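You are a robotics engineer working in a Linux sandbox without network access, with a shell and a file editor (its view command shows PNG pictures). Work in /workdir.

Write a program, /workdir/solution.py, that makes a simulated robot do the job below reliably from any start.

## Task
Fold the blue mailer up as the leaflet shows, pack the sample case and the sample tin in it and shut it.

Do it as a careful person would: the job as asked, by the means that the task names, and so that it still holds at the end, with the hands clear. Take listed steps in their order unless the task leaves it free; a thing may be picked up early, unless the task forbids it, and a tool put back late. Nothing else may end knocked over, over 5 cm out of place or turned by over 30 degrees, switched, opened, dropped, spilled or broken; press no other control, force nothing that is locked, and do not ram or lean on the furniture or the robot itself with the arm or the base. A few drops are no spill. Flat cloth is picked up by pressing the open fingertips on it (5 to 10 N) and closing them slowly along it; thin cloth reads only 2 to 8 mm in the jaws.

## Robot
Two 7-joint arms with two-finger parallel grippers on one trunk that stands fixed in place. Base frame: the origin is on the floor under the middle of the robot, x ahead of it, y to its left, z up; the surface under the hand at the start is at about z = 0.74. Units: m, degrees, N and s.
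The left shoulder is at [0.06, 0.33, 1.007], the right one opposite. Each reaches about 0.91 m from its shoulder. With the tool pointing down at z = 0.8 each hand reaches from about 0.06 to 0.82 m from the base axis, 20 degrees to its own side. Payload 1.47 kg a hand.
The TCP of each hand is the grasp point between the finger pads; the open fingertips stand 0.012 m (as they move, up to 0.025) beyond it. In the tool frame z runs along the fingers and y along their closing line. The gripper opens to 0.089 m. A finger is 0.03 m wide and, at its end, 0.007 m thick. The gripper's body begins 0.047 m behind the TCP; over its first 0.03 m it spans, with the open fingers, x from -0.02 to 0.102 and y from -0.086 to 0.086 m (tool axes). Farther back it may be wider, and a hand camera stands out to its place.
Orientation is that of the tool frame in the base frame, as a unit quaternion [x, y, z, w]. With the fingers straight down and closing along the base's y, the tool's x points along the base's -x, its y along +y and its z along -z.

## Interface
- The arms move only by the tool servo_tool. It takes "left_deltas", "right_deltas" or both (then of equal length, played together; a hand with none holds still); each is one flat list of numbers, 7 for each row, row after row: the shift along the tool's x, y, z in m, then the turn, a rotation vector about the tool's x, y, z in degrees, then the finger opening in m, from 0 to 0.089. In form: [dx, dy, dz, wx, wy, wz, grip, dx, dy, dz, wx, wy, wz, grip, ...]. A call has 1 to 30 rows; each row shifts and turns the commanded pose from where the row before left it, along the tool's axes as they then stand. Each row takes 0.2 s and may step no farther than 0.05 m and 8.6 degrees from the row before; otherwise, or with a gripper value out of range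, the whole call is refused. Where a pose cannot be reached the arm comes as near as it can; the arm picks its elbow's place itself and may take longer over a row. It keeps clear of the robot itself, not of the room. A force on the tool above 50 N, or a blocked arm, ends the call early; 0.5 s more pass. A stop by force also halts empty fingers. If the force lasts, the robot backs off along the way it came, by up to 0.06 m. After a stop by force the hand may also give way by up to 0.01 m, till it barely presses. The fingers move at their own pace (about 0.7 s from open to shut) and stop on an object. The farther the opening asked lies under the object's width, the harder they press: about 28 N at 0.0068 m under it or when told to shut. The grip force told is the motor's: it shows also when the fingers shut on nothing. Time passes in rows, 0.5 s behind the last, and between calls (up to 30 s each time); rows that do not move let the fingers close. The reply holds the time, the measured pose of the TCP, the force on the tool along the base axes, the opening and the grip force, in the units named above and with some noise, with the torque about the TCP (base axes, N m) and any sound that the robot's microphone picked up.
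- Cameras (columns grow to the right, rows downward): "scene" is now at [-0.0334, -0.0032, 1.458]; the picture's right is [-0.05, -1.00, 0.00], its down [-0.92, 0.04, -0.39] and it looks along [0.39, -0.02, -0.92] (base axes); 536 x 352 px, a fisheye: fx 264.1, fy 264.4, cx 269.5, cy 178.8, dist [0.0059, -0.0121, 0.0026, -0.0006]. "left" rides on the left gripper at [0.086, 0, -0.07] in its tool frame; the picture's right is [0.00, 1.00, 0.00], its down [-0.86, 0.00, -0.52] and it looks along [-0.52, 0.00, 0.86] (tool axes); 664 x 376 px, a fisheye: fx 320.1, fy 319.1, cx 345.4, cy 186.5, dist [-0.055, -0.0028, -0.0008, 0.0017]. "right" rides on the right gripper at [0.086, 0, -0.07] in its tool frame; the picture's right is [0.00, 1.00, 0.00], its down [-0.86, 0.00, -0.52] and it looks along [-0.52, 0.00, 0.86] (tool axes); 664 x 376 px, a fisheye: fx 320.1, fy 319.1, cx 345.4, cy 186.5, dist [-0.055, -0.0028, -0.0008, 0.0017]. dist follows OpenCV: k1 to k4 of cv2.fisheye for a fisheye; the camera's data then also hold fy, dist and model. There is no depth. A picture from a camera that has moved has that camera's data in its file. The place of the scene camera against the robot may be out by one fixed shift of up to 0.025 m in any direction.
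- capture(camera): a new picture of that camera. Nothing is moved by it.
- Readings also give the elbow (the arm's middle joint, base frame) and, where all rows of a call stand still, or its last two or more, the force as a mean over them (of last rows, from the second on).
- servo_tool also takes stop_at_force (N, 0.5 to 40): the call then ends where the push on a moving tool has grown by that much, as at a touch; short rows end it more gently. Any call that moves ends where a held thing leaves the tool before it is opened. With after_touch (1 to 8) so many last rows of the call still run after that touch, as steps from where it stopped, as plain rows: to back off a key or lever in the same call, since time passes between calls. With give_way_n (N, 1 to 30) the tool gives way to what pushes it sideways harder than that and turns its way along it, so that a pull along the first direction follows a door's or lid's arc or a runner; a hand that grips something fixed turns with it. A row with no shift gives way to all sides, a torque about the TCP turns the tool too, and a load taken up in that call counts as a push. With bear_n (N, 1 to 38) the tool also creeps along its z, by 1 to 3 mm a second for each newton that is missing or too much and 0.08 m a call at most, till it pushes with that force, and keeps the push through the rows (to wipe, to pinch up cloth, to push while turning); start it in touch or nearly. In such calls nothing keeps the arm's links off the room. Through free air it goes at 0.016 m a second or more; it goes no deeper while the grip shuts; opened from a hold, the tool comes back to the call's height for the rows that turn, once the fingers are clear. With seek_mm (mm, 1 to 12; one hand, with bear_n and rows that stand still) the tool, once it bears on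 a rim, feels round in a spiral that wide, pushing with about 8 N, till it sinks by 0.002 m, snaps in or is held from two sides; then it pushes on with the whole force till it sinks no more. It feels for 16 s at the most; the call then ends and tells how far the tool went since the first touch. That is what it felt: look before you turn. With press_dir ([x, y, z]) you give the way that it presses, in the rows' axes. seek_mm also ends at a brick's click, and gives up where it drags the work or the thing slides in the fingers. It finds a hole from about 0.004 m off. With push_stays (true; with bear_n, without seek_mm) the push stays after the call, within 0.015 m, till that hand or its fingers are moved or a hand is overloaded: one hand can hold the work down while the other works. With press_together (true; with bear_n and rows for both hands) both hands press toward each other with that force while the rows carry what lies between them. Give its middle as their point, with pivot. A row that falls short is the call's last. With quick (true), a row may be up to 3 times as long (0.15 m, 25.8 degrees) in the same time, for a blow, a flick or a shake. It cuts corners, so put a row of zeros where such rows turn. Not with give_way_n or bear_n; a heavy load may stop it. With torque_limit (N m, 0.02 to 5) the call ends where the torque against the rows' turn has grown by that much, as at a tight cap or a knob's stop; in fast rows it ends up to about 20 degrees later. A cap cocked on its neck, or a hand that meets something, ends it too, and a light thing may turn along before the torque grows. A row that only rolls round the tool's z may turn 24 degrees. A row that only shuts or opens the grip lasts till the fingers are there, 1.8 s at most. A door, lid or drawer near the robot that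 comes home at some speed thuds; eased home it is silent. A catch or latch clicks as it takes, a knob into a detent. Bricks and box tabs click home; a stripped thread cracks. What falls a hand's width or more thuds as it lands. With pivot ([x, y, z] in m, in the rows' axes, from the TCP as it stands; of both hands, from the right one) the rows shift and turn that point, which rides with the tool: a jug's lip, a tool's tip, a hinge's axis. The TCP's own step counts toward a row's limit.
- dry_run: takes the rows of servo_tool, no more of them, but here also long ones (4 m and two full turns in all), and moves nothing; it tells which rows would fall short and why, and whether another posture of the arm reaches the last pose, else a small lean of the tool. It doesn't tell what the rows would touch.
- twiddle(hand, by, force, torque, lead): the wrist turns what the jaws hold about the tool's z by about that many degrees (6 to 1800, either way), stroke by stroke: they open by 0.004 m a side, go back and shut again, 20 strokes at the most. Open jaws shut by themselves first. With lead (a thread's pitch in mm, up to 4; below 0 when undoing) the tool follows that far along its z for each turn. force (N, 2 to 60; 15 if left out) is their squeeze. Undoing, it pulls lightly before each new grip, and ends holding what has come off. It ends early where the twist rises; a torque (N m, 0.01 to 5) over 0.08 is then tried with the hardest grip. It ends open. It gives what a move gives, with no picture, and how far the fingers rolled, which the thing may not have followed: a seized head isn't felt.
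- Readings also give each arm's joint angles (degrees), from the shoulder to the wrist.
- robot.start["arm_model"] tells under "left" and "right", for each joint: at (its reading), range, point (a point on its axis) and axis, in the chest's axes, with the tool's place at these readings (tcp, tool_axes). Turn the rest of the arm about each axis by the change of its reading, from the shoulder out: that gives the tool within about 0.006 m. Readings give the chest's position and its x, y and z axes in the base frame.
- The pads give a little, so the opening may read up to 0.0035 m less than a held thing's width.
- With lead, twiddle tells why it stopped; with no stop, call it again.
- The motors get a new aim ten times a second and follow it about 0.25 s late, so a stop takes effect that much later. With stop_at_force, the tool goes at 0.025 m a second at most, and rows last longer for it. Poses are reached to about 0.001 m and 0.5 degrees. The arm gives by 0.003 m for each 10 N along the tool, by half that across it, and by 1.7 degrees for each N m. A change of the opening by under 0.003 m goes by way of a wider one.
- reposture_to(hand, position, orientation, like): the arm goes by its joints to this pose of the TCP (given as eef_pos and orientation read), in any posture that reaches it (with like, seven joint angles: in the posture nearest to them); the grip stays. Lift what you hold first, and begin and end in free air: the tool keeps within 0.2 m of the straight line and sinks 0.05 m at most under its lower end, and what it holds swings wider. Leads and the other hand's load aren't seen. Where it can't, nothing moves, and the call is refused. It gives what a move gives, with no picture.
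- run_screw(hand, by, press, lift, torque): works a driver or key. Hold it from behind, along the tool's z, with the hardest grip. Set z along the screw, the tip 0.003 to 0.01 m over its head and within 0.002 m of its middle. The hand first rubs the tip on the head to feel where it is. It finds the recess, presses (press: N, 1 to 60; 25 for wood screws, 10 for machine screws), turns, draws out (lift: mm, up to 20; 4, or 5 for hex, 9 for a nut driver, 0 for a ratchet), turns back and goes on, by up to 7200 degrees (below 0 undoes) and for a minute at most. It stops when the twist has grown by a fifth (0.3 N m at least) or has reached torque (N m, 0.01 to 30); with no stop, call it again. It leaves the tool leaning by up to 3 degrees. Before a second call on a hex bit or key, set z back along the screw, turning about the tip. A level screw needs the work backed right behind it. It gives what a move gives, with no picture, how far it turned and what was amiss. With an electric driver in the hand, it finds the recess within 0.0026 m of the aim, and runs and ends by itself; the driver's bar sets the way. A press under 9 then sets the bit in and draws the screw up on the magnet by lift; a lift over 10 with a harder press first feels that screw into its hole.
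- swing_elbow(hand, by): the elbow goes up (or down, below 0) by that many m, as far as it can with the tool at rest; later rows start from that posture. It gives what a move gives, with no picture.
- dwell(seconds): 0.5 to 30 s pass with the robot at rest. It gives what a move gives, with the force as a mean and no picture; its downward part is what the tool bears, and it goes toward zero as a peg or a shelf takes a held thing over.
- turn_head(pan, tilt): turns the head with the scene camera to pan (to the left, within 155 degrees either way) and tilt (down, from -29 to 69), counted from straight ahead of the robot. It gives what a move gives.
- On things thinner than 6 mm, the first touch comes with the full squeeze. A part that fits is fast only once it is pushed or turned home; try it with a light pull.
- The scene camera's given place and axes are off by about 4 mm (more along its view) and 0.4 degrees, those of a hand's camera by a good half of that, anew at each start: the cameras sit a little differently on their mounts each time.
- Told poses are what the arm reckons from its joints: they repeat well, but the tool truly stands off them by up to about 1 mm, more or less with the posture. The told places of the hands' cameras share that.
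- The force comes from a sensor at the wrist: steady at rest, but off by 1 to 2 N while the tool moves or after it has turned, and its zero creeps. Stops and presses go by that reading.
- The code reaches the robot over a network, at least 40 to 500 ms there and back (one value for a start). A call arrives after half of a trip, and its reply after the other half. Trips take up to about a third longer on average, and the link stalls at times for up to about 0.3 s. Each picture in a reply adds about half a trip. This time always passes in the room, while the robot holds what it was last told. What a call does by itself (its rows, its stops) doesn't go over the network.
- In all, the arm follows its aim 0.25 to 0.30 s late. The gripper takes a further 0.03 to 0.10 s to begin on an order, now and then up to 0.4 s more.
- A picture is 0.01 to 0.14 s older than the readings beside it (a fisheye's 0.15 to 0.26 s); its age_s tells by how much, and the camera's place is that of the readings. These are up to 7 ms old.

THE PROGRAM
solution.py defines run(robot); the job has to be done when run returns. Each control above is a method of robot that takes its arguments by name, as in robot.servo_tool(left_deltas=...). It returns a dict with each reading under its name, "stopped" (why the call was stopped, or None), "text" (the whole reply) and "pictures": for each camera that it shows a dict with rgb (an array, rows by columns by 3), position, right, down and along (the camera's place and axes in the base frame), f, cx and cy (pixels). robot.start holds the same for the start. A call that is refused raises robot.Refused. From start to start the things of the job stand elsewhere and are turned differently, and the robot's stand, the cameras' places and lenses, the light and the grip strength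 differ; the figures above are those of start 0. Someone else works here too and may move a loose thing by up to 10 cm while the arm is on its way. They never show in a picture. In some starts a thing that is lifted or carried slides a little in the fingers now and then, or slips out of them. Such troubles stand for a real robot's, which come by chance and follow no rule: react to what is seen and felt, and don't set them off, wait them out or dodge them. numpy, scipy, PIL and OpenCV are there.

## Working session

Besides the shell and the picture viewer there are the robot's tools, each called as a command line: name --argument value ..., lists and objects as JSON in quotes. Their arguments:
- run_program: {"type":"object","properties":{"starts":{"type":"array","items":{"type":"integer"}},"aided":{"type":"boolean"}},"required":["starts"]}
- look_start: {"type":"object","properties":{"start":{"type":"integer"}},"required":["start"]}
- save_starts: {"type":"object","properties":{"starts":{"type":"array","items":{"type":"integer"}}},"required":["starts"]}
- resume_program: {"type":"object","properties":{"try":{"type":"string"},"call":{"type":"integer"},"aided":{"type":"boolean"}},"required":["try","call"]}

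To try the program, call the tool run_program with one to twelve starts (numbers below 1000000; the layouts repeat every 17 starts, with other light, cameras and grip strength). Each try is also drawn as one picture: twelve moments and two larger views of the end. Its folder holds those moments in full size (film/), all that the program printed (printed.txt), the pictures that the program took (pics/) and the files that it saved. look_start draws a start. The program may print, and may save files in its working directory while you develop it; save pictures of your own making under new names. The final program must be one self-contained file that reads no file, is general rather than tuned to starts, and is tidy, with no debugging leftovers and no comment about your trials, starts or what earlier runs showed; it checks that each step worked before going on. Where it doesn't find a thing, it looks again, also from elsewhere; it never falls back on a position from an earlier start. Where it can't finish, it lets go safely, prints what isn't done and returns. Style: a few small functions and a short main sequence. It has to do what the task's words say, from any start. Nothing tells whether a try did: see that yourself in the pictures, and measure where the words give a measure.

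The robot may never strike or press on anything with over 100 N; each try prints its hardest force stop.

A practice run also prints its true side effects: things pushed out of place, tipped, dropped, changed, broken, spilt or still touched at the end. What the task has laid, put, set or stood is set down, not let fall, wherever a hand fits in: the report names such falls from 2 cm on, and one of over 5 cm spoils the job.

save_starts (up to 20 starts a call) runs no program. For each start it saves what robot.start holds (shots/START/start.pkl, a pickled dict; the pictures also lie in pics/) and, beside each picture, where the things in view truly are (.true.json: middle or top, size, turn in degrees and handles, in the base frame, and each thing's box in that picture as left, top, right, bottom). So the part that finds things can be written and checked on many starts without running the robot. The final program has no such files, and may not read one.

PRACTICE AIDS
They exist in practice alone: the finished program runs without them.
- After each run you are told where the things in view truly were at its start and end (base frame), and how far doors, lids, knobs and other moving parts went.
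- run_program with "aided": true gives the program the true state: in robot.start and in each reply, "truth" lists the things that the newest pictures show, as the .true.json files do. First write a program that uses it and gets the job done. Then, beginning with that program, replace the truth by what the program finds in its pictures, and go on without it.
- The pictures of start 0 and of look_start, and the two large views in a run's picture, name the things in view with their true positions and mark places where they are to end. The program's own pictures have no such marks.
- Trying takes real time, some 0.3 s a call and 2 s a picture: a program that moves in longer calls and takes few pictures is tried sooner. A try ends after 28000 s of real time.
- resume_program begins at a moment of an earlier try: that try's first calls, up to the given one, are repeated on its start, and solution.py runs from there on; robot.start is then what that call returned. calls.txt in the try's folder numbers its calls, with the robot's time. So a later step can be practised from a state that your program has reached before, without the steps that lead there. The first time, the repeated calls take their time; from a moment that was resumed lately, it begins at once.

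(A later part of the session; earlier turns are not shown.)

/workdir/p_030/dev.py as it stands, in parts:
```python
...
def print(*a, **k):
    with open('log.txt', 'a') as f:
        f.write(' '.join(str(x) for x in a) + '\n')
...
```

```bash
cd /workdir; cat p/job.py; cat p/dev.py; cat t7.py; cat t8.py; cat tr.py; cat ed.py
```

```text
# ---------------------------------------------------------------- the steps
# Each step makes one attempt, looks, and returns whether it worked. Later attempts bend a crease further.

PACKING = {"case": (31, 0, -90), "tin": (-36, 2, -135)}


def find_mailer(arms, eyes, attempt):
    with arms.frame(ROOM):
        with suppress(OutOfReach):
            arms.go_both([420, 440, 300])
        for hand in HANDS:
            arms.elbow_up(hand, [420, 400, 230], upright(V))
    eyes.survey()
    eyes.look()
    return True


def clear_away(arms, eyes, attempt, name):
    """Move a sample out to the side, if it lies where the hands need room."""
    def clear(place):
        return abs(place[0]) > eyes.far_side[HANDS[int(place[0] > 0)]] - 30 and place[1] < 660
    place = eyes.find(name)
    if clear(place):
        return True
    put_aside(arms, eyes, pick_up(arms, eyes, name, place))
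    return clear(eyes.find(name))


def lay_at_edge(arms, eyes, attempt):
    """Slide the blank square, its lid away and its front wall jutting out over the table's edge."""
    goal = np.array([0, eyes.table_edge + 85, 0])
    for _ in range(8):
        if np.all(abs(np.r_[arms.place[:2] - goal[:2], wrap(arms.place[2])]) < [30, 7, 3]):
            return True
        grip, place = plan_slide(arms.place, goal, eyes)
        slide(arms, eyes, grip, place)
        arms.work_at(place)
        eyes.look()
    return False


def loosen_wings(arms, eyes, attempt):
    lift_wings(arms)
    eyes.look({"left wing": 15, "right wing": 15})
    return eyes.angles["right wing"] > 9


def fold_back_wall(arms, eyes, attempt):
    pin_base(arms, "left", 0, -28, 18, 50)
    eyes.confirm()
    if eyes.angles["back"] < 65:
        raise_back_wall(arms)
    crease_back_wall(arms, 157 + 2 * attempt)
    eyes.look({"back": 90, "lid": -35, "left back ear": -33, "right back ear": -33})
    return eyes.angles["back"] > 85


def fold_front_wall(arms, eyes, attempt):
    pin_base(arms, "left", 45, 27, 8, 50)
    eyes.confirm()
    crease_front_wall(arms, 153 + 3 * attempt)
    eyes.look({"front": 92, "left front ear": -33, "right front ear": -33})
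    return eyes.angles["front"] > 85


def slide_from_edge(arms, eyes, attempt):
    goal = np.array([0, max(min(530, eyes.leaflet - 230), eyes.table_edge + 85), 0])
    if goal[1] > arms.place[1] + 15:
        slide(arms, eyes, END_GRIP, goal)
        arms.work_at(goal)
        eyes.look()
    return goal[1] < arms.place[1] + 15


def fold_ear(arms, eyes, attempt, hand, wall):
    pin_base(arms, OTHER[hand], 55)
    eyes.confirm()
    fold_flap_in(arms, hand, np.array([90, 54 if wall == "back" else -54, 24]), 32, 50, 159 + 4 * attempt)
    eyes.look({f"{hand} {wall} ear": 90, wall: 90})
    return eyes.angles[f"{hand} {wall} ear"] > 75 and eyes.angles[wall] > 86 - 2 * attempt


def raise_side(arms, eyes, attempt, hand):
    pin_base(arms, OTHER[hand], 55)
    eyes.confirm()
    lift_side(arms, hand)
    eyes.look({hand + " outer": 40, hand + " inner": 20})
    return eyes.angles[hand + " outer"] > 25


def lock_side(arms, eyes, attempt, hand):
    """Roll a side wall over the ears till its two tabs click into their slots."""
    if eyes.angles[OTHER[hand] + " outer"] > 80:
        pin_side(arms, OTHER[hand], 90, 0, 6)
    else:
        pin_base(arms, OTHER[hand], 63)
    eyes.confirm()
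    clicks = arms.clicks
    if roll_side(arms, hand):
        for v in (10, -20, 30):
            seat_tabs(arms, hand, v)
            if arms.clicks >= clicks + 2:
                break
    bend = 90 if arms.clicks > clicks else 55
    eyes.look({f"{hand} {part}": 90 if "ear" in part else bend for part in ("outer", "top", "inner", "front ear", "back ear")})
    return arms.clicks > clicks and eyes.angles[hand + " outer"] > 80


def fold_wing(arms, eyes, attempt, hand):
    pin_base(arms, OTHER[hand], 20, -18, 8)
    eyes.confirm()
    stand_lid_up(arms, hand, eyes.angles["lid"])
    fold_flap_in(arms, hand, np.array([82.2, 54, 102]), 35, 50, 169 + 3 * attempt, 10)
    eyes.look({hand + " wing": 95, "lid": -5})
    return eyes.angles[hand + " wing"] > 88


def fold_tuck(arms, eyes, attempt):
    pin_side(arms, "left", 90, -36, 8)
    eyes.confirm()
    crease_tuck(arms, "right")
    eyes.look({"tuck": 58, "lid": -35})
    return eyes.angles["tuck"] > 40 and eyes.angles["lid"] < -15


def pack(arms, eyes, attempt, name):
    def inside(place):
        return np.all(abs(turn(UP, -arms.place[2])[:2, :2] @ (place - arms.place)[:2]) < [70, 40])
    place = eyes.find(name)
    if inside(place):
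        return True
    hand = pick_up(arms, eyes, name, place)
    tip, axes, opening = arms.pose(hand)
    if opening < 50 and abs(axes[2, 0]) < sind(3) and tip[0] > 220:
        put_in_box(arms, eyes, hand, *PACKING[name])
    else:
        put_aside(arms, eyes, hand)
    eyes.look()
    return inside(eyes.find(name))


def half_shut(arms, eyes, attempt):
    pin_side(arms, "left", 104, 0, 23)
    eyes.confirm()
    lower_lid(arms, "right")
    eyes.look({"lid": 38, "tuck": 60})
    return eyes.angles["lid"] > 28


def shut(arms, eyes, attempt):
    pin_side(arms, "left", 104, 0, 23)
    eyes.confirm()
    tuck_lid_in(arms, "right", eyes.angles["lid"] + eyes.angles["back"] - 90, eyes.angles["tuck"])
    eyes.look({"lid": 89, "tuck": 91})
    return eyes.angles["lid"] + eyes.angles["back"] > 175


SIDES = ("right", "left")
STEPS = [("find the mailer", find_mailer),
         *[(f"move the {name} out of the way", partial(clear_away, name=name)) for name in PACKING],
         ("lay the blank square", lay_at_edge),
         ("lift the lid's wings", loosen_wings),
         ("fold up the back wall", fold_back_wall),
         ("fold up the front wall", fold_front_wall),
         ("slide the mailer back from the table's edge", slide_from_edge),
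         *[(f"fold in the {h} {w} ear", partial(fold_ear, hand=h, wall=w)) for h in SIDES for w in ("front", "back")],
         *[(f"raise the {h} side wall", partial(raise_side, hand=h)) for h in HANDS],
         *[(f"lock the {h} side wall", partial(lock_side, hand=h)) for h in SIDES],
         *[(f"fold in the {h} wing", partial(fold_wing, hand=h)) for h in HANDS],
         ("fold the tuck flap", fold_tuck),
         *[(f"pack the {name}", partial(pack, name=name)) for name in PACKING],
         ("lower the lid", half_shut),
         ("shut the lid", shut)]


def see_through(step, arms, eyes):
    why = "it did not come out right"
    for attempt in (0, 1, 2, 2, 2):
        try:
            if step(arms, eyes, attempt):
                return
        except Blocked as trouble:
            why = trouble
            empty_hands(arms, eyes)
            eyes.look()
    raise Failed(why)


def empty_hands(arms, eyes):
    for hand in filter(arms.holds_item, HANDS):
        with suppress(Blocked):
            put_aside(arms, eyes, hand)


def run(robot):
    arms = Arms(robot)
    eyes = Eyes(arms)
    for index, (what, step) in enumerate(STEPS):
        try:
            see_through(step, arms, eyes)
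        except (Failed, robot.Refused) as why:
            with suppress(Failed, robot.Refused):
                empty_hands(arms, eyes)
                stand_back(arms)
            print(f"Could not {what}: {why}. Not done: {'; '.join(what for what, _ in STEPS[index:])}.")
            return
    print("The mailer is folded, packed and shut.")


# ---------------------------------------------------------------- DEV
import pickle, os, sys, time, traceback
np.set_printoptions(precision=1, suppress=True, linewidth=200)
def log(*a):
    with open('log.txt', 'a') as f: f.write(' '.join(str(x) for x in a) + '\n')
F = lambda v, p=0: ','.join('%.*f' % (p, x) for x in v)
NCALL = [0]; SEEN = {}; LOOKS = []; OVERRIDE = False
TN = {'back': 'back wall', 'front': 'front wall', 'lid': 'lid', 'tuck': 'tuck flap'}
for h in HANDS: TN.update({h + ' back ear': h + ' back ear', h + ' front ear': h + ' front ear', h + ' wing': h + ' lid wing', h + ' outer': h + ' outer wall', h + ' top': h + ' wall top', h + ' inner': h + ' inner wall'})
AB = lambda n: ''.join(w[0] for w in n.split()) if ' ' in n else n
def truth(a): return {t['name'].replace('blue mailer ', ''): t for t in a.read.get('truth', [])}
def true_place(a):
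    T = truth(a); m = T['blue mailer']; A = [(0, 0)]; B = [m['centre'][:2]]
    for n, uv in {'front wall': (0, -54), 'back wall': (0, 54), 'right outer wall': (93.2, 0), 'left outer wall': (-93.2, 0), 'lid': (0, 117.1), 'tuck flap': (0, 221.7),
                  'right wall top': (156.3, 0), 'left wall top': (-156.3, 0), 'right inner wall': (163.2, 0), 'left inner wall': (-163.2, 0)}.items():
        if n in T and T[n]['pivot'][2] < 0.7445: A.append(uv); B.append(T[n]['pivot'][:2])
    A = np.array(A) @ [1, 1j] / 1000; B = np.array(B) @ [1, 1j]
    t = np.angle(np.sum((B - B.mean()) * np.conj(A - A.mean())) + 0.003 * np.exp(1j * np.radians(m['yaw'])))
    o = B.mean() - A.mean() * np.exp(1j * t)
    return np.array([-o.imag * 1000, o.real * 1000, wrap(np.degrees(t) + 90)])
def off(a, p=None):
    d = true_place(a) - (a.place if p is None else p); d[2] = wrap(d[2]); return d
_call = Arms.call
def _logged(self, name, **k):
    r = _call(self, name, **k); NCALL[0] += 1
    st = [f for f in traceback.extract_stack() if f.name not in ('_logged', 'play', 'go', 'go_each', 'go_both', 'wait', '<listcomp>', 'move')]
    s = ''; T = truth(self)
    for n, t in TN.items():
        if t in T and abs(T[t]['now'] - SEEN.get(n, 0)) > 1.5: SEEN[n] = T[t]['now']; s += ' %s=%.0f' % (AB(n), SEEN[n])
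    if 'blue mailer' in T and self.place[1]: s = F(off(self)) + (' tilt%d' % T['blue mailer']['tilt'] if T['blue mailer']['tilt'] else '') + s
    if st[-1].name != 'capture' or '=' in s:
        log('  %s:%d #%d t%.0f' % (st[-1].name, st[-1].lineno, NCALL[0], self.read['clock']), *['%s %s F%s g%.0f' % (h[0].upper(), F(self.tip(h)), F(self.force(h)), self.opening(h)) for h in HANDS if self.tip(h)[2] < 200], '|', s, r.get('heard') or '')
    if r.get('stopped') and 'as was asked' not in r['stopped']: log('!', NCALL[0], st[-1].name, r['stopped'][:90])
    for l in r['text'].split('\n'):
        if not l.startswith(('left_', 'right_', 'clock', 'chest', 'head', 'taken', 'heard', 'stop')) and 'allow a turn' not in l: log('|', NCALL[0], st[-1].name, l[:160])
    for h in HANDS:
        q = np.array(self.read[h + '_joint angles'])
        if h + '_deltas' in k and np.minimum(q - [-175, -116, -175, -3, -175, -95, -175], [175, 118, 175, 181, 175, 178, 175] - q).min() < 6: log('JOINTS', NCALL[0], st[-1].name, h, q.round())
    return r
Arms.call = _logged
_fit = Eyes.fit
def _fitted(self, views, place, expected):
    t0 = time.process_time(); bad, x = _fit(self, views, place, expected); a = self.arms; T = truth(a); tx = None
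    s = ' '.join('%s=%.0f' % (AB(n), v) for n, v in zip(PANELS, x[3:]) if n in expected or abs(v - self.angles[n]) > 5)
    if 'blue mailer' in T:
        tx = np.r_[x[:3] + off(a, x[:3]), [T[TN[n]]['now'] if TN[n] in T else SEEN.get(n, 0) for n in PANELS]]
        s += ' ERR ' + F((x - tx)[:3], 1) + ' ' + ' '.join('%s%+.0f' % (AB(n), e) for n, e in zip(PANELS, (x - tx)[3:]) if abs(e) > 3.5)
    log('LOOK #%d %s bad%.3f %.0fs' % (NCALL[0], F(x[:3]), bad, time.process_time() - t0), s)
    LOOKS.append(dict(call=NCALL[0], pics=[(v.camera, dict(v.picture, rgb=cv2.imencode('.png', v.picture['rgb'])[1])) for v in views], mounts=self.mounts, place=place, angles=dict(self.angles), expected=expected, depth=(self.table_edge, self.leaflet), x=x, true=tx))
    pickle.dump(LOOKS[-1], open('look%03d.pkl' % NCALL[0], 'wb'))
    if OVERRIDE and tx is not None and (bad >= .04 or abs(x - tx)[:3].max() > 3 or any(abs(e) > 8 for n, e in zip(PANELS, (x - tx)[3:]) if n in expected)):
        log('OVERRIDE'); return 0, tx
    return bad, x
Eyes.fit = _fitted
_match = match_item
def match_item(view, name):
    r = _match(view, name); log('  match', name, view.camera, '%.2f' % r[0], F(r[1:])); return r
def _step(i, what, step):
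    def go(arms, eyes, attempt):
        log('STEP', i, what, attempt, '#%d t%.0f' % (NCALL[0], arms.read['clock']))
        if attempt == 0: open('state.txt', 'a').write(repr((i, NCALL[0], arms.place.tolist(), {k: float(v) for k, v in eyes.angles.items()}, {k: v.tolist() for k, v in eyes.mounts.items()}, float(eyes.table_edge or 0), float(eyes.leaflet or 0), {k: float(v) for k, v in (eyes.far_side or {}).items()})) + '\n')
        TRIES[i] = TRIES.get(i, -1) + 1
        if TRIES[i] > MAXTRY or i >= STOP: raise Failed('dev stop')
        try: return step(arms, eyes, attempt)
        except Exception as e: log('EXC', repr(e)[:150]); raise
    return what[:0] + str(i), go
STEPS = [_step(i, *s) for i, s in enumerate(STEPS)]
MAXTRY = 3; STOP = 99; TRIES = {}
def resume(state):
    global STEPS
    STEPS = STEPS[state[0]:]; init = Eyes.__init__; NCALL[0] = state[1]
    def again(self, arms):
        init(self, arms); arms.work_at(state[2]); self.angles = state[3]; self.mounts = {k: np.array(v) for k, v in state[4].items()}; self.table_edge, self.leaflet, self.far_side = (*state[5:], dict(left=430, right=480))[:3]; SEEN.update(state[3])
    Eyes.__init__ = again
# refit saved looks offline
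import pickle,sys,glob,time,numpy as np,cv2
from multiprocessing import Pool
G={};exec(''.join(open(f'/workdir/p/{f}.py').read() for f in('motion','see','fold','job')),G);globals().update({k:v for k,v in G.items() if not k.startswith('__')})
AB = lambda n: ''.join(w[0] for w in n.split()) if ' ' in n else n
def load(f):
    d=pickle.load(open(f,'rb'));e=Eyes(None);e.mounts=d['mounts'];e.angles=d['angles'];e.table_edge,e.leaflet=d['depth']
    return d,e,[View(c,dict(p,rgb=cv2.imdecode(p['rgb'],1)),d['mounts'][c]) for c,p in d['pics']]
def one(f):
    cv2.setNumThreads(1);d,e,views=load(f);t=time.process_time();bad,x=e.fit(views,d['place'],d['expected']);tx=d['true'] if d['true'] is not None else d['x']
    return '%s bad%.3f %.0fs '%(f[5:-4],bad,time.process_time()-t)+','.join('%.1f'%v for v in (x-tx)[:3])+' '+' '.join('%s=%.0f%+.0f'%(AB(n),b,a-b) for n,a,b in zip(PANELS,x[3:],tx[3:]) if abs(a-b)>(4 if n in d['expected'] else 12))
if __name__=='__main__':
    for l in Pool(8).map(one,sys.argv[1:]): print(l)
from t7 import *
rows=[]
for f in sys.argv[1:]:
    d,e,views=load(f);bad,x=e.fit(views,d['place'],d['expected']);r=[]
    for v in views:
        im=np.uint8(np.clip(v.rgb*(0.55+0.45*v.known[...,None]),0,255)).copy()
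        for y,c in((d['true'],(0,255,0)),(x,(255,0,0))):
            if y is not None: cv2.drawContours(im,cv2.findContours(np.uint8(v.outline(card_faces(y[:3],y[3:]),np.zeros(6))>.4),1,1)[0],-1,c)
        r.append(cv2.resize(im[::-1],(420,420),interpolation=cv2.INTER_AREA))
    rows.append(np.hstack(r))
cv2.imwrite('/tmp/m.png',np.vstack(rows)[...,::-1])
# true angles at the looks: tr.py RUN fromcall
import sys,glob,pickle
sys.path.insert(0,'/workdir')
from t7 import PANELS,AB
print(' '*22,' '.join('%4s'%AB(n)[:4] for n in PANELS))
for f in sys.argv[1:]:
    d=pickle.load(open(f,'rb'));print('%-22s'%f[5:-4],' '.join('%4.0f'%v for v in d['true'][3:]))
def sub(f,*pairs):
    f='/workdir/p/'+f+'.py';s=open(f).read()
    for a,b in zip(pairs[::2],pairs[1::2]):
        if isinstance(a,tuple): i=s.index(a[0]);a=s[i:s.index(a[1],i+1) if a[1] else None]
        assert a in s,a
        s=s.replace(a,b)
    open(f,'w').write(s)
```

```bash
cd /workdir; ls runs/042_start28/pics | head -12; ls runs/042_start28/*.pkl | head; cat mont.py; python3 - <<'E'
import cv2,glob,numpy as np
fs=sorted(glob.glob('/workdir/runs/042_start28/pics/*.png'))[:12]
print(fs)
E
```

```text
000_left.json
000_left.png
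000_right.json
000_right.png
000_scene.json
000_scene.png
010_scene.json
010_scene.png
016_left.json
016_left.png
017_right.json
017_right.png
runs/042_start28/look024.pkl
runs/042_start28/look036.pkl
runs/042_start28/look052.pkl
runs/042_start28/look106.pkl
runs/042_start28/look115.pkl
runs/042_start28/look144.pkl
runs/042_start28/look169.pkl
runs/042_start28/look182.pkl
runs/042_start28/look207.pkl
runs/042_start28/look231.pkl
import sys,glob
from PIL import Image, ImageDraw
# usage: mont.py out cols scale rot files...
out,cols,scale,rot=sys.argv[1],int(sys.argv[2]),float(sys.argv[3]),int(sys.argv[4])
fs=sys.argv[5:]
ims=[]
for f in fs:
    i=Image.open(f).convert('RGB')
    if rot and 'scene' not in f: i=i.rotate(rot)
    i=i.resize((int(i.width*scale),int(i.height*scale)),Image.LANCZOS)
    ImageDraw.Draw(i).text((3,3),f.split('/')[-1],fill=(255,255,0))
    ims.append(i)
W=max(i.width for i in ims);H=max(i.height for i in ims)
m=Image.new('RGB',(W*cols,H*((len(ims)+cols-1)//cols)))
for k,i in enumerate(ims): m.paste(i,((k%cols)*W,(k//cols)*H))
m.save(out)
['/workdir/runs/042_start28/pics/000_left.png', '/workdir/runs/042_start28/pics/000_right.png', '/workdir/runs/042_start28/pics/000_scene.png', '/workdir/runs/042_start28/pics/010_scene.png', '/workdir/runs/042_start28/pics/016_left.png', '/workdir/runs/042_start28/pics/017_right.png', '/workdir/runs/042_start28/pics/023_left.png', '/workdir/runs/042_start28/pics/024_right.png', '/workdir/runs/042_start28/pics/029_left.png', '/workdir/runs/042_start28/pics/030_right.png', '/workdir/runs/042_start28/pics/031_scene.png', '/workdir/runs/042_start28/pics/034_left.png']
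```

```bash
cd /workdir; P=runs/042_start28/pics; python3 mont.py /tmp/m.png 2 0.8 0 $P/016_left.png $P/017_right.png $P/023_left.png $P/024_right.png
```

```text
(no output)
```

View /tmp/m.png

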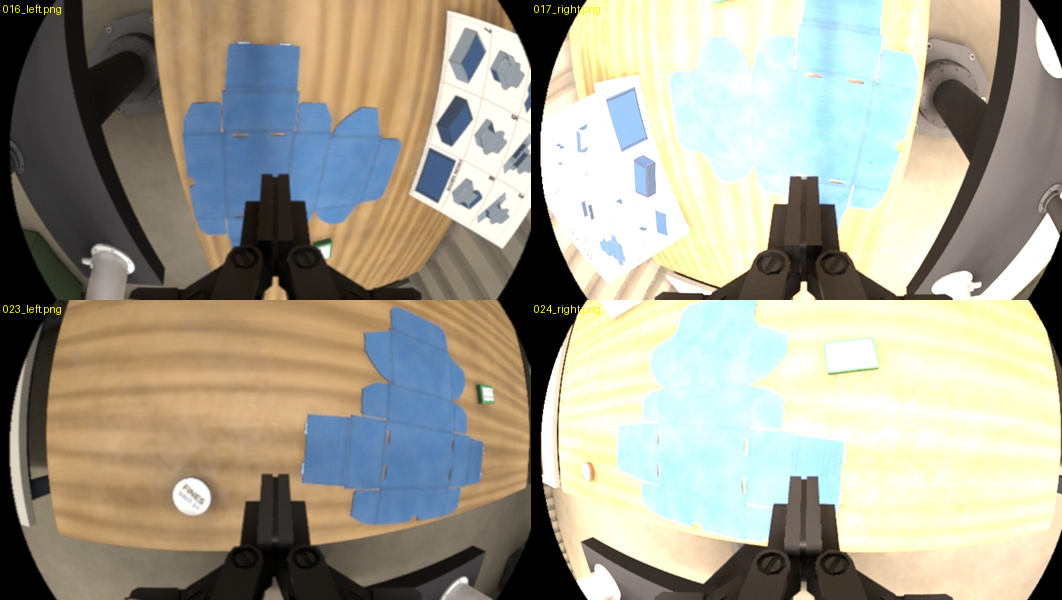

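```bash
cd /workdir; ls shots; cat runs/042_start28/pics/024_right.json; python3 - <<'E'
import cv2,glob,numpy as np
for f in sorted(glob.glob('/workdir/runs/042_start28/pics/*right.png')):
    im=cv2.imread(f)[...,::-1]
    print(f[-13:],np.median(im[50:200,150:500].reshape(-1,3),axis=0),im.mean().round())
E
```

```text
0
1
10
11
12
13
14
15
16
2
3
4
5
6
7
8
9
{"position": [0.4921, -0.3402, 1.0817], "right": [-0.0033, -0.9847, -0.1748], "down": [-0.9983, -0.0069, 0.0576], "along": [-0.0579, 0.1747, -0.9829], "f": 320.1, "cx": 345.4, "cy": 186.5, "fy": 319.1, "dist": [-0.055, -0.0028, -0.0008, 0.0017], "model": "fisheye", "age_s": 0.215}000_right.png [255. 255. 253.] 213.0
017_right.png [223. 255. 255.] 189.0
024_right.png [247. 255. 254.] 207.0
030_right.png [253. 255. 254.] 212.0
035_right.png [253. 255. 254.] 211.0
039_right.png [255. 230. 161.] 197.0
044_right.png [253. 255. 254.] 212.0
049_right.png [253. 255. 254.] 211.0
053_right.png [255. 233. 164.] 198.0
057_right.png [166. 202. 214.] 189.0
063_right.png [253. 255. 251.] 205.0
068_right.png [254. 255. 255.] 217.0
072_right.png [254. 210. 147.] 190.0
075_right.png [255. 220. 154.] 194.0
090_right.png [253. 255. 249.] 207.0
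095_right.png [253. 255. 249.] 207.0
113_right.png [254. 255. 254.] 214.0
126_right.png [254. 255. 254.] 211.0
136_right.png [254. 255. 252.] 208.0
169_right.png [255. 255. 249.] 211.0
197_right.png [255. 255. 224.] 200.0
210_right.png [255. 255. 228.] 209.0
237_right.png [254. 255. 240.] 211.0
262_right.png [255. 254. 211.] 203.0
287_right.png [255. 255. 219.] 208.0
294_right.png [209. 241. 219.] 187.0
319_right.png [255. 255. 220.] 208.0
326_right.png [233. 254. 241.] 195.0
```

save_starts --starts '[500,501,502,503,504,505,506,507,508,509,510,511,512,513,514,515,516,517,518,519]'

```text
shots/500: start.pkl, pics/000_scene.true.json, pics/000_right.true.json, pics/000_left.true.json
shots/501: start.pkl, pics/000_scene.true.json, pics/000_right.true.json, pics/000_left.true.json
shots/502: start.pkl, pics/000_scene.true.json, pics/000_right.true.json, pics/000_left.true.json
shots/503: start.pkl, pics/000_scene.true.json, pics/000_right.true.json, pics/000_left.true.json
shots/504: start.pkl, pics/000_scene.true.json, pics/000_right.true.json, pics/000_left.true.json
shots/505: start.pkl, pics/000_scene.true.json, pics/000_right.true.json, pics/000_left.true.json
shots/506: start.pkl, pics/000_scene.true.json, pics/000_right.true.json, pics/000_left.true.json
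shots/507: start.pkl, pics/000_scene.true.json, pics/000_right.true.json, pics/000_left.true.json
shots/508: start.pkl, pics/000_scene.true.json, pics/000_right.true.json, pics/000_left.true.json
shots/509: start.pkl, pics/000_scene.true.json, pics/000_right.true.json, pics/000_left.true.json
shots/510: start.pkl, pics/000_scene.true.json, pics/000_right.true.json, pics/000_left.true.json
shots/511: start.pkl, pics/000_scene.true.json, pics/000_right.true.json, pics/000_left.true.json
shots/512: start.pkl, pics/000_scene.true.json, pics/000_right.true.json, pics/000_left.true.json
shots/513: start.pkl, pics/000_scene.true.json, pics/000_right.true.json, pics/000_left.true.json
shots/514: start.pkl, pics/000_scene.true.json, pics/000_right.true.json, pics/000_left.true.json
shots/515: start.pkl, pics/000_scene.true.json, pics/000_right.true.json, pics/000_left.true.json
shots/516: start.pkl, pics/000_scene.true.json, pics/000_right.true.json, pics/000_left.true.json
shots/517: start.pkl, pics/000_scene.true.json, pics/000_right.true.json, pics/000_left.true.json
shots/518: start.pkl, pics/000_scene.true.json, pics/000_right.true.json, pics/000_left.true.json
shots/519: start.pkl, pics/000_scene.true.json, pics/000_right.true.json, pics/000_left.true.json
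```

save_starts --starts '[520,521,522,523,524,525,526,527,528,529,530,531,532,533,534,535,536,537,538,539]'

```text
shots/520: start.pkl, pics/000_scene.true.json, pics/000_right.true.json, pics/000_left.true.json
shots/521: start.pkl, pics/000_scene.true.json, pics/000_right.true.json, pics/000_left.true.json
shots/522: start.pkl, pics/000_scene.true.json, pics/000_right.true.json, pics/000_left.true.json
shots/523: start.pkl, pics/000_scene.true.json, pics/000_right.true.json, pics/000_left.true.json
shots/524: start.pkl, pics/000_scene.true.json, pics/000_right.true.json, pics/000_left.true.json
shots/525: start.pkl, pics/000_scene.true.json, pics/000_right.true.json, pics/000_left.true.json
shots/526: start.pkl, pics/000_scene.true.json, pics/000_right.true.json, pics/000_left.true.json
shots/527: start.pkl, pics/000_scene.true.json, pics/000_right.true.json, pics/000_left.true.json
shots/528: start.pkl, pics/000_scene.true.json, pics/000_right.true.json, pics/000_left.true.json
shots/529: start.pkl, pics/000_scene.true.json, pics/000_right.true.json, pics/000_left.true.json
shots/530: start.pkl, pics/000_scene.true.json, pics/000_right.true.json, pics/000_left.true.json
shots/531: start.pkl, pics/000_scene.true.json, pics/000_right.true.json, pics/000_left.true.json
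shots/532: start.pkl, pics/000_scene.true.json, pics/000_right.true.json, pics/000_left.true.json
shots/533: start.pkl, pics/000_scene.true.json, pics/000_right.true.json, pics/000_left.true.json
shots/534: start.pkl, pics/000_scene.true.json, pics/000_right.true.json, pics/000_left.true.json
shots/535: start.pkl, pics/000_scene.true.json, pics/000_right.true.json, pics/000_left.true.json
shots/536: start.pkl, pics/000_scene.true.json, pics/000_right.true.json, pics/000_left.true.json
shots/537: start.pkl, pics/000_scene.true.json, pics/000_right.true.json, pics/000_left.true.json
shots/538: start.pkl, pics/000_scene.true.json, pics/000_right.true.json, pics/000_left.true.json
shots/539: start.pkl, pics/000_scene.true.json, pics/000_right.true.json, pics/000_left.true.json
```

save_starts --starts '[540,541,542,543,544,545,546,547,548,549,550,551,552,553,554,555,556,557,558,559]'

```text
shots/540: start.pkl, pics/000_scene.true.json, pics/000_right.true.json, pics/000_left.true.json
shots/541: start.pkl, pics/000_scene.true.json, pics/000_right.true.json, pics/000_left.true.json
shots/542: start.pkl, pics/000_scene.true.json, pics/000_right.true.json, pics/000_left.true.json
shots/543: start.pkl, pics/000_scene.true.json, pics/000_right.true.json, pics/000_left.true.json
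shots/544: start.pkl, pics/000_scene.true.json, pics/000_right.true.json, pics/000_left.true.json
shots/545: start.pkl, pics/000_scene.true.json, pics/000_right.true.json, pics/000_left.true.json
shots/546: start.pkl, pics/000_scene.true.json, pics/000_right.true.json, pics/000_left.true.json
shots/547: start.pkl, pics/000_scene.true.json, pics/000_right.true.json, pics/000_left.true.json
shots/548: start.pkl, pics/000_scene.true.json, pics/000_right.true.json, pics/000_left.true.json
shots/549: start.pkl, pics/000_scene.true.json, pics/000_right.true.json, pics/000_left.true.json
shots/550: start.pkl, pics/000_scene.true.json, pics/000_right.true.json, pics/000_left.true.json
shots/551: start.pkl, pics/000_scene.true.json, pics/000_right.true.json, pics/000_left.true.json
shots/552: start.pkl, pics/000_scene.true.json, pics/000_right.true.json, pics/000_left.true.json
shots/553: start.pkl, pics/000_scene.true.json, pics/000_right.true.json, pics/000_left.true.json
shots/554: start.pkl, pics/000_scene.true.json, pics/000_right.true.json, pics/000_left.true.json
shots/555: start.pkl, pics/000_scene.true.json, pics/000_right.true.json, pics/000_left.true.json
shots/556: start.pkl, pics/000_scene.true.json, pics/000_right.true.json, pics/000_left.true.json
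shots/557: start.pkl, pics/000_scene.true.json, pics/000_right.true.json, pics/000_left.true.json
shots/558: start.pkl, pics/000_scene.true.json, pics/000_right.true.json, pics/000_left.true.json
shots/559: start.pkl, pics/000_scene.true.json, pics/000_right.true.json, pics/000_left.true.json
```

save_starts --starts '[560,561,562,563,564,565,566,567,568,569,570,571,572,573,574,575,576,577,578,579]'

```text
shots/560: start.pkl, pics/000_scene.true.json, pics/000_right.true.json, pics/000_left.true.json
shots/561: start.pkl, pics/000_scene.true.json, pics/000_right.true.json, pics/000_left.true.json
shots/562: start.pkl, pics/000_scene.true.json, pics/000_right.true.json, pics/000_left.true.json
shots/563: start.pkl, pics/000_scene.true.json, pics/000_right.true.json, pics/000_left.true.json
shots/564: start.pkl, pics/000_scene.true.json, pics/000_right.true.json, pics/000_left.true.json
shots/565: start.pkl, pics/000_scene.true.json, pics/000_right.true.json, pics/000_left.true.json
shots/566: start.pkl, pics/000_scene.true.json, pics/000_right.true.json, pics/000_left.true.json
shots/567: start.pkl, pics/000_scene.true.json, pics/000_right.true.json, pics/000_left.true.json
shots/568: start.pkl, pics/000_scene.true.json, pics/000_right.true.json, pics/000_left.true.json
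shots/569: start.pkl, pics/000_scene.true.json, pics/000_right.true.json, pics/000_left.true.json
shots/570: start.pkl, pics/000_scene.true.json, pics/000_right.true.json, pics/000_left.true.json
shots/571: start.pkl, pics/000_scene.true.json, pics/000_right.true.json, pics/000_left.true.json
shots/572: start.pkl, pics/000_scene.true.json, pics/000_right.true.json, pics/000_left.true.json
shots/573: start.pkl, pics/000_scene.true.json, pics/000_right.true.json, pics/000_left.true.json
shots/574: start.pkl, pics/000_scene.true.json, pics/000_right.true.json, pics/000_left.true.json
shots/575: start.pkl, pics/000_scene.true.json, pics/000_right.true.json, pics/000_left.true.json
shots/576: start.pkl, pics/000_scene.true.json, pics/000_right.true.json, pics/000_left.true.json
shots/577: start.pkl, pics/000_scene.true.json, pics/000_right.true.json, pics/000_left.true.json
shots/578: start.pkl, pics/000_scene.true.json, pics/000_right.true.json, pics/000_left.true.json
shots/579: start.pkl, pics/000_scene.true.json, pics/000_right.true.json, pics/000_left.true.json
```

```bash
cd /workdir; cat shots/500/pics/000_scene.true.json | head -c 900; echo
```

```text
{"time_s": 0.0, "things": [{"name": "blue mailer", "centre": [0.621, -0.09, 0.741], "size": [0.186, 0.108, 0.003], "yaw": 164.0, "tilt": 0, "foot_top_z": [0.74, 0.743], "box": [262, 119, 301, 162]}, {"name": "sample case", "centre": [0.721, -0.379, 0.749], "size": [0.07, 0.045, 0.018], "yaw": 103.0, "tilt": 0, "foot_top_z": [0.74, 0.758], "box": [341, 111, 361, 125]}, {"name": "blue mailer inside", "top": [0.62, -0.094, 0.743], "size": [0.142, 0.081], "yaw": 164.0}, {"name": "sample tin", "centre": [0.681, 0.186, 0.749], "size": [0.052, 0.052, 0.018], "yaw": 105.0, "tilt": 0, "foot_top_z": [0.74, 0.758], "box": [201,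 123, 216, 136]}, {"name": "blue mailer right front ear", "centre": [0.535, 0.022, 0.741], "handles": [[0.516, 0.023, 0.741]], "moves": "turns", "axis": [0.28, 0.96, 0.0], "pivot": [0.558, 0.018, 0.741], "now": -0.0, "shut_open": [90.0, 0.0], "box": [243, 151, 260, 166]}, {"n
```

```bash
cd /workdir; python3 - <<'E'
import cv2,glob,numpy as np
for cam in ('left','right','scene'):
    L=[]
    for s in list(range(17))+list(range(500,580)):
        im=cv2.imread(f'shots/{s}/pics/000_{cam}.png')
        h,w=im.shape[:2]
        L.append((im[h//8:h*5//8,w//5:w*4//5].mean(),s,im))
    L.sort(key=lambda t:t[0])
    print(cam,[(s,int(m)) for m,s,_ in L[:6]],[(s,int(m)) for m,s,_ in L[-14:]])
    ims=[]
    for m,s,im in L[:96]:
        i=cv2.resize(im,(150,90),interpolation=cv2.INTER_AREA);cv2.putText(i,str(s),(2,12),0,.4,(0,0,255));ims.append(i)
    cv2.imwrite(f'/tmp/{cam}.png',np.vstack([np.hstack(ims[i:i+12]) for i in range(0,96,12)]))
E
```

```text
left [(564, 92), (547, 92), (524, 94), (554, 104), (515, 104), (530, 107)] [(531, 143), (534, 143), (500, 144), (552, 145), (544, 145), (506, 148), (579, 149), (518, 150), (572, 150), (513, 154), (565, 158), (527, 160), (510, 164), (517, 165)]
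right [(549, 71), (566, 75), (568, 77), (515, 78), (13, 82), (546, 86)] [(511, 139), (562, 139), (6, 140), (1, 141), (12, 142), (579, 142), (548, 143), (574, 143), (570, 144), (522, 145), (504, 148), (503, 149), (517, 156), (552, 162)]
scene [(532, 53), (564, 75), (554, 88), (0, 90), (533, 92), (540, 92)] [(563, 130), (560, 130), (518, 130), (579, 131), (567, 131), (566, 132), (523, 132), (542, 133), (513, 134), (6, 134), (531, 135), (550, 137), (541, 139), (543, 151)]
```

View /tmp/right.png

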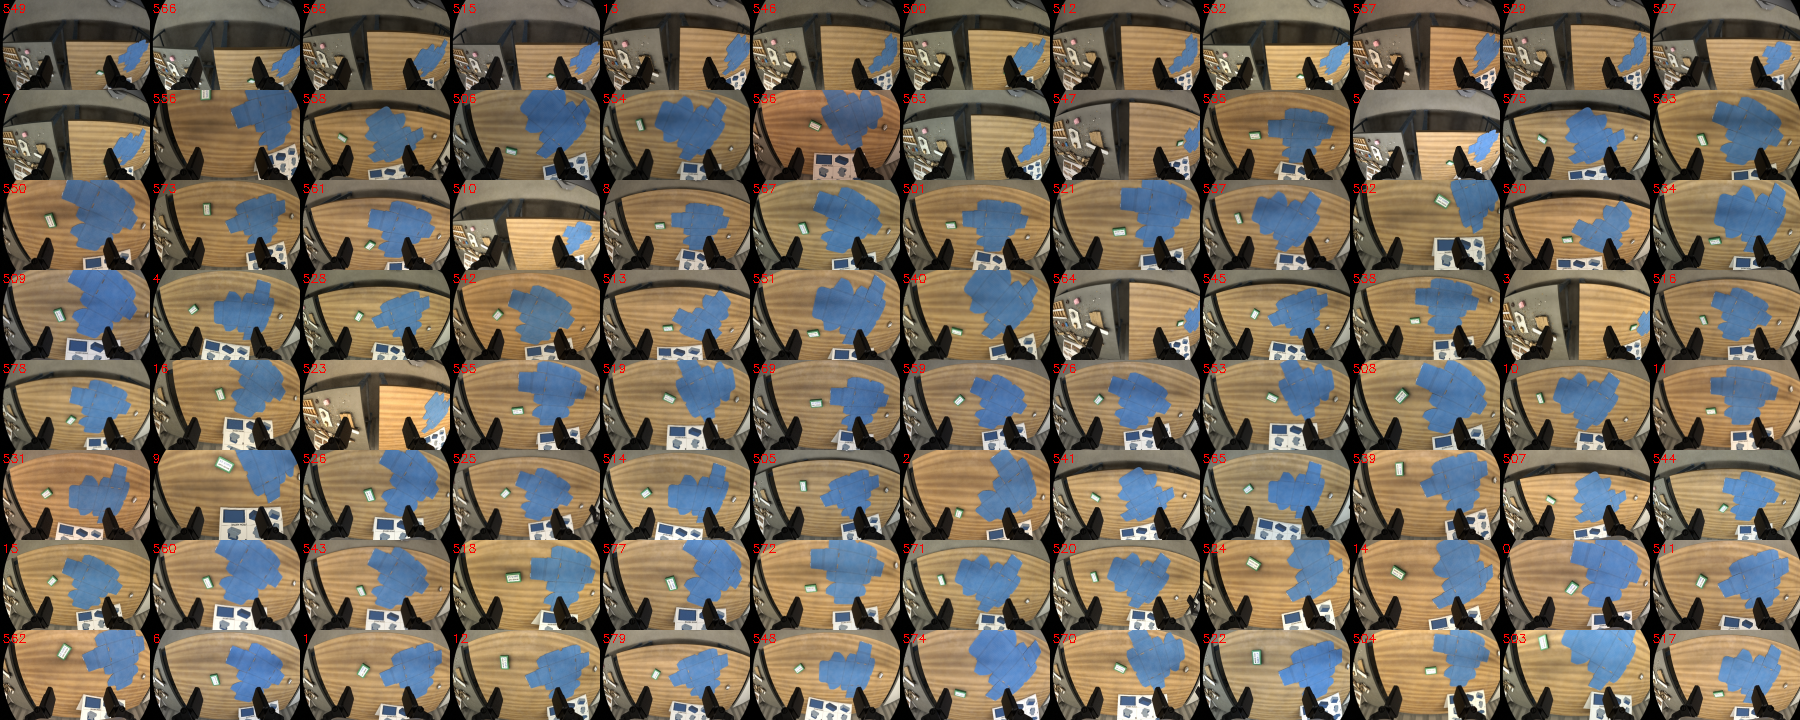

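View /tmp/scene.png

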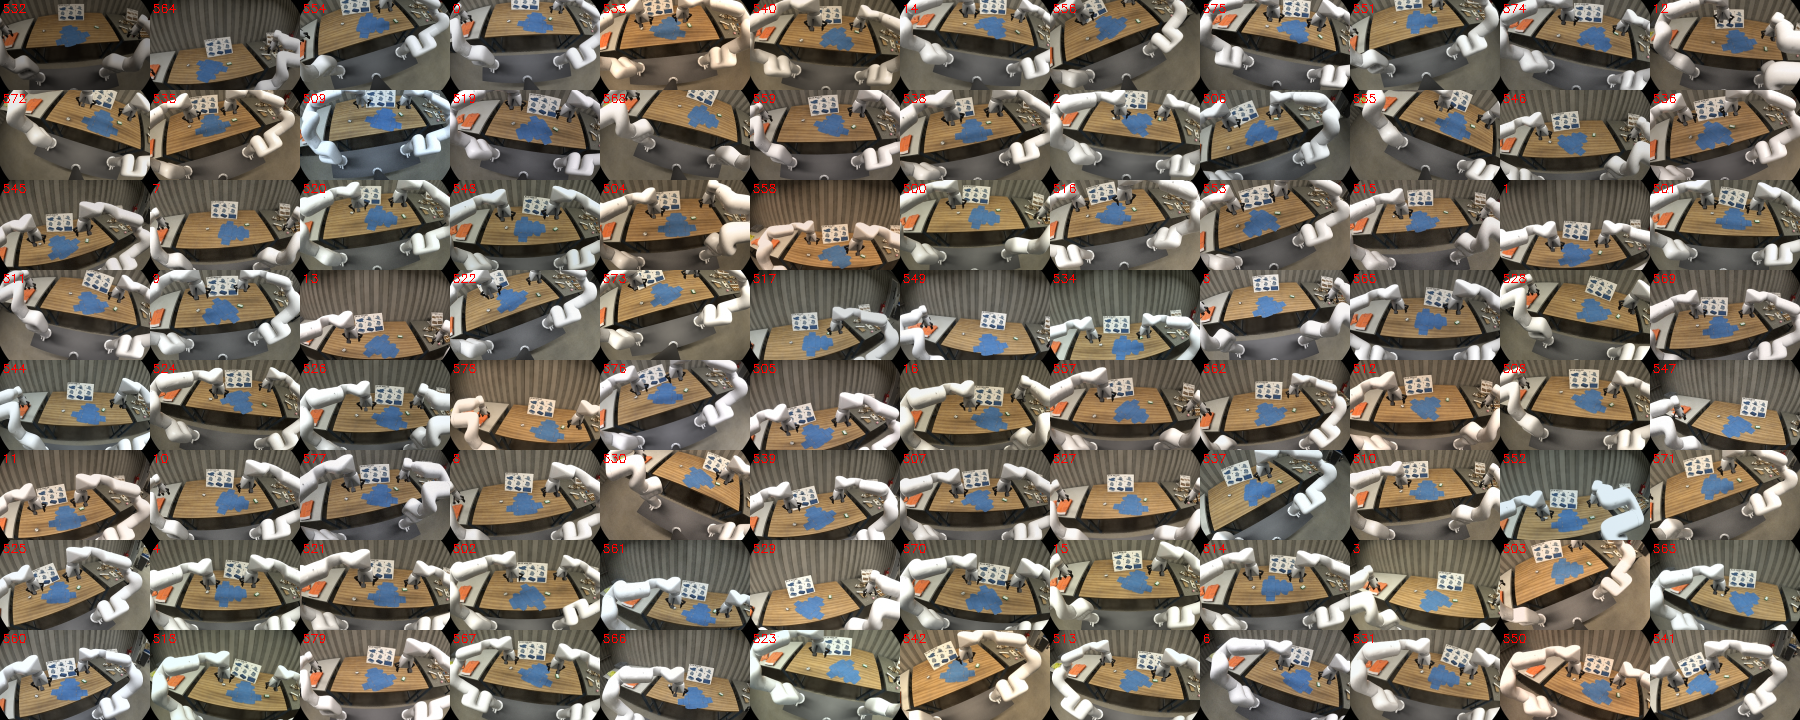

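```bash
cd /workdir; ls runs/042_start24/*.pkl | tail -14; grep -E "^(LOOK|STEP|EXC|!)" runs/042_start24/log.txt | tail -32 | cut -c1-220; python3 t8.py runs/042_start24/look455.pkl runs/042_start24/look481.pkl
```

```text
runs/042_start24/look244.pkl
runs/042_start24/look268.pkl
runs/042_start24/look293.pkl
runs/042_start24/look320.pkl
runs/042_start24/look355.pkl
runs/042_start24/look387.pkl
runs/042_start24/look411.pkl
runs/042_start24/look436.pkl
runs/042_start24/look455.pkl
runs/042_start24/look481.pkl
runs/042_start24/look513.pkl
runs/042_start24/look544.pkl
runs/042_start24/look572.pkl
runs/042_start24/look600.pkl
LOOK #244 0,527,-0 bad0.000 2s front=93 lfe=99 ERR 0.8,0.7,-0.1 lfe+8 lt+4 rbe+4 rfe+9
STEP 11 fold in the left back ear 0 #244 t528
LOOK #268 0,526,0 bad0.000 2s back=89 lbe=93 ERR 0.6,0.5,-0.0 lfe+8 rbe+4 rfe+10
STEP 12 raise the left side wall 0 #268 t581
LOOK #293 2,527,0 bad0.000 2s lo=38 li=22 ERR 1.7,1.2,-0.0 lfe+8 rbe+4 rfe+11
STEP 13 raise the right side wall 0 #293 t640
LOOK #320 1,526,0 bad0.000 2s ro=41 ri=19 ERR 0.9,0.7,0.1 lfe+8 rbe+4 rfe+11
STEP 14 lock the right side wall 0 #320 t701
LOOK #355 0,526,0 bad0.000 2s rbe=90 rfe=90 ro=90 rt=90 ri=90 ERR 0.7,1.0,-0.3 lfe+8 lt+5 ri+4
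STEP 15 lock the left side wall 0 #355 t771
LOOK #387 1,527,-0 bad0.000 2s lbe=90 lfe=90 lo=89 lt=90 li=90 ERR 0.6,2.2,-0.3 li+4 ri+4
STEP 16 fold in the left wing 0 #387 t832
LOOK #411 1,525,-0 bad0.002 2s lid=-13 lw=99 ERR 0.8,1.3,-0.3 lt-4 li+4 ri+4
STEP 17 fold in the right wing 0 #411 t891
LOOK #436 -1,525,0 bad0.004 2s lid=-10 rw=93 ERR -0.2,1.2,0.1 lt-4 li+4 rw-5 rt-4 ri+4
STEP 18 fold the tuck flap 0 #436 t953
LOOK #455 -0,528,-0 bad0.017 3s back=96 lid=-42 tuck=60 ERR 0.6,4.6,-0.1 back+7 front-4 lid-10 lt-4 li+4 rw-4 rt-4 ri+4
STEP 19 pack the case 0 #455 t996
LOOK #481 3,535,0 bad0.023 2s back=102 front=80 ERR 0.1,13.2,-0.5 back+13 front-13 lid-14 li+4 rw-4 rt-4 ri+4
STEP 20 pack the tin 0 #485 t1062
EXC Blocked('the sample came down on something')
LOOK #513 -22,542,-7 bad0.010 2s back=90 front=87 lid=-21 lw=75 ERR 0.7,5.3,0.0 back+6 front-5 lid-6 lw-4 li+4 ri+4
STEP 20 pack the tin 1 #513 t1124
EXC Blocked('the sample came down on something')
LOOK #544 -33,549,-10 bad0.011 1s lw=81 ERR 0.9,5.3,0.6 back+8 front-4 lid-10 lt-5 li+4 ri+4
STEP 20 pack the tin 2 #544 t1189
EXC Blocked('the sample came down on something')
LOOK #572 25,554,-27 bad0.001 3s lid=-13 lw=98 ERR 0.8,2.5,0.5 back+4 lid-5 lt-5 li+4 rw+4 ri+4
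STEP 20 pack the tin 2 #572 t1248
EXC Blocked('the sample came down on something')
LOOK #600 82,542,-40 bad0.000 3s  ERR 1.0,1.5,-0.0 back+4 lid-5 lw+4 lt-5 li+4 rw+5 rt-4 ri+4
STEP 20 pack the tin 2 #600 t1311
```

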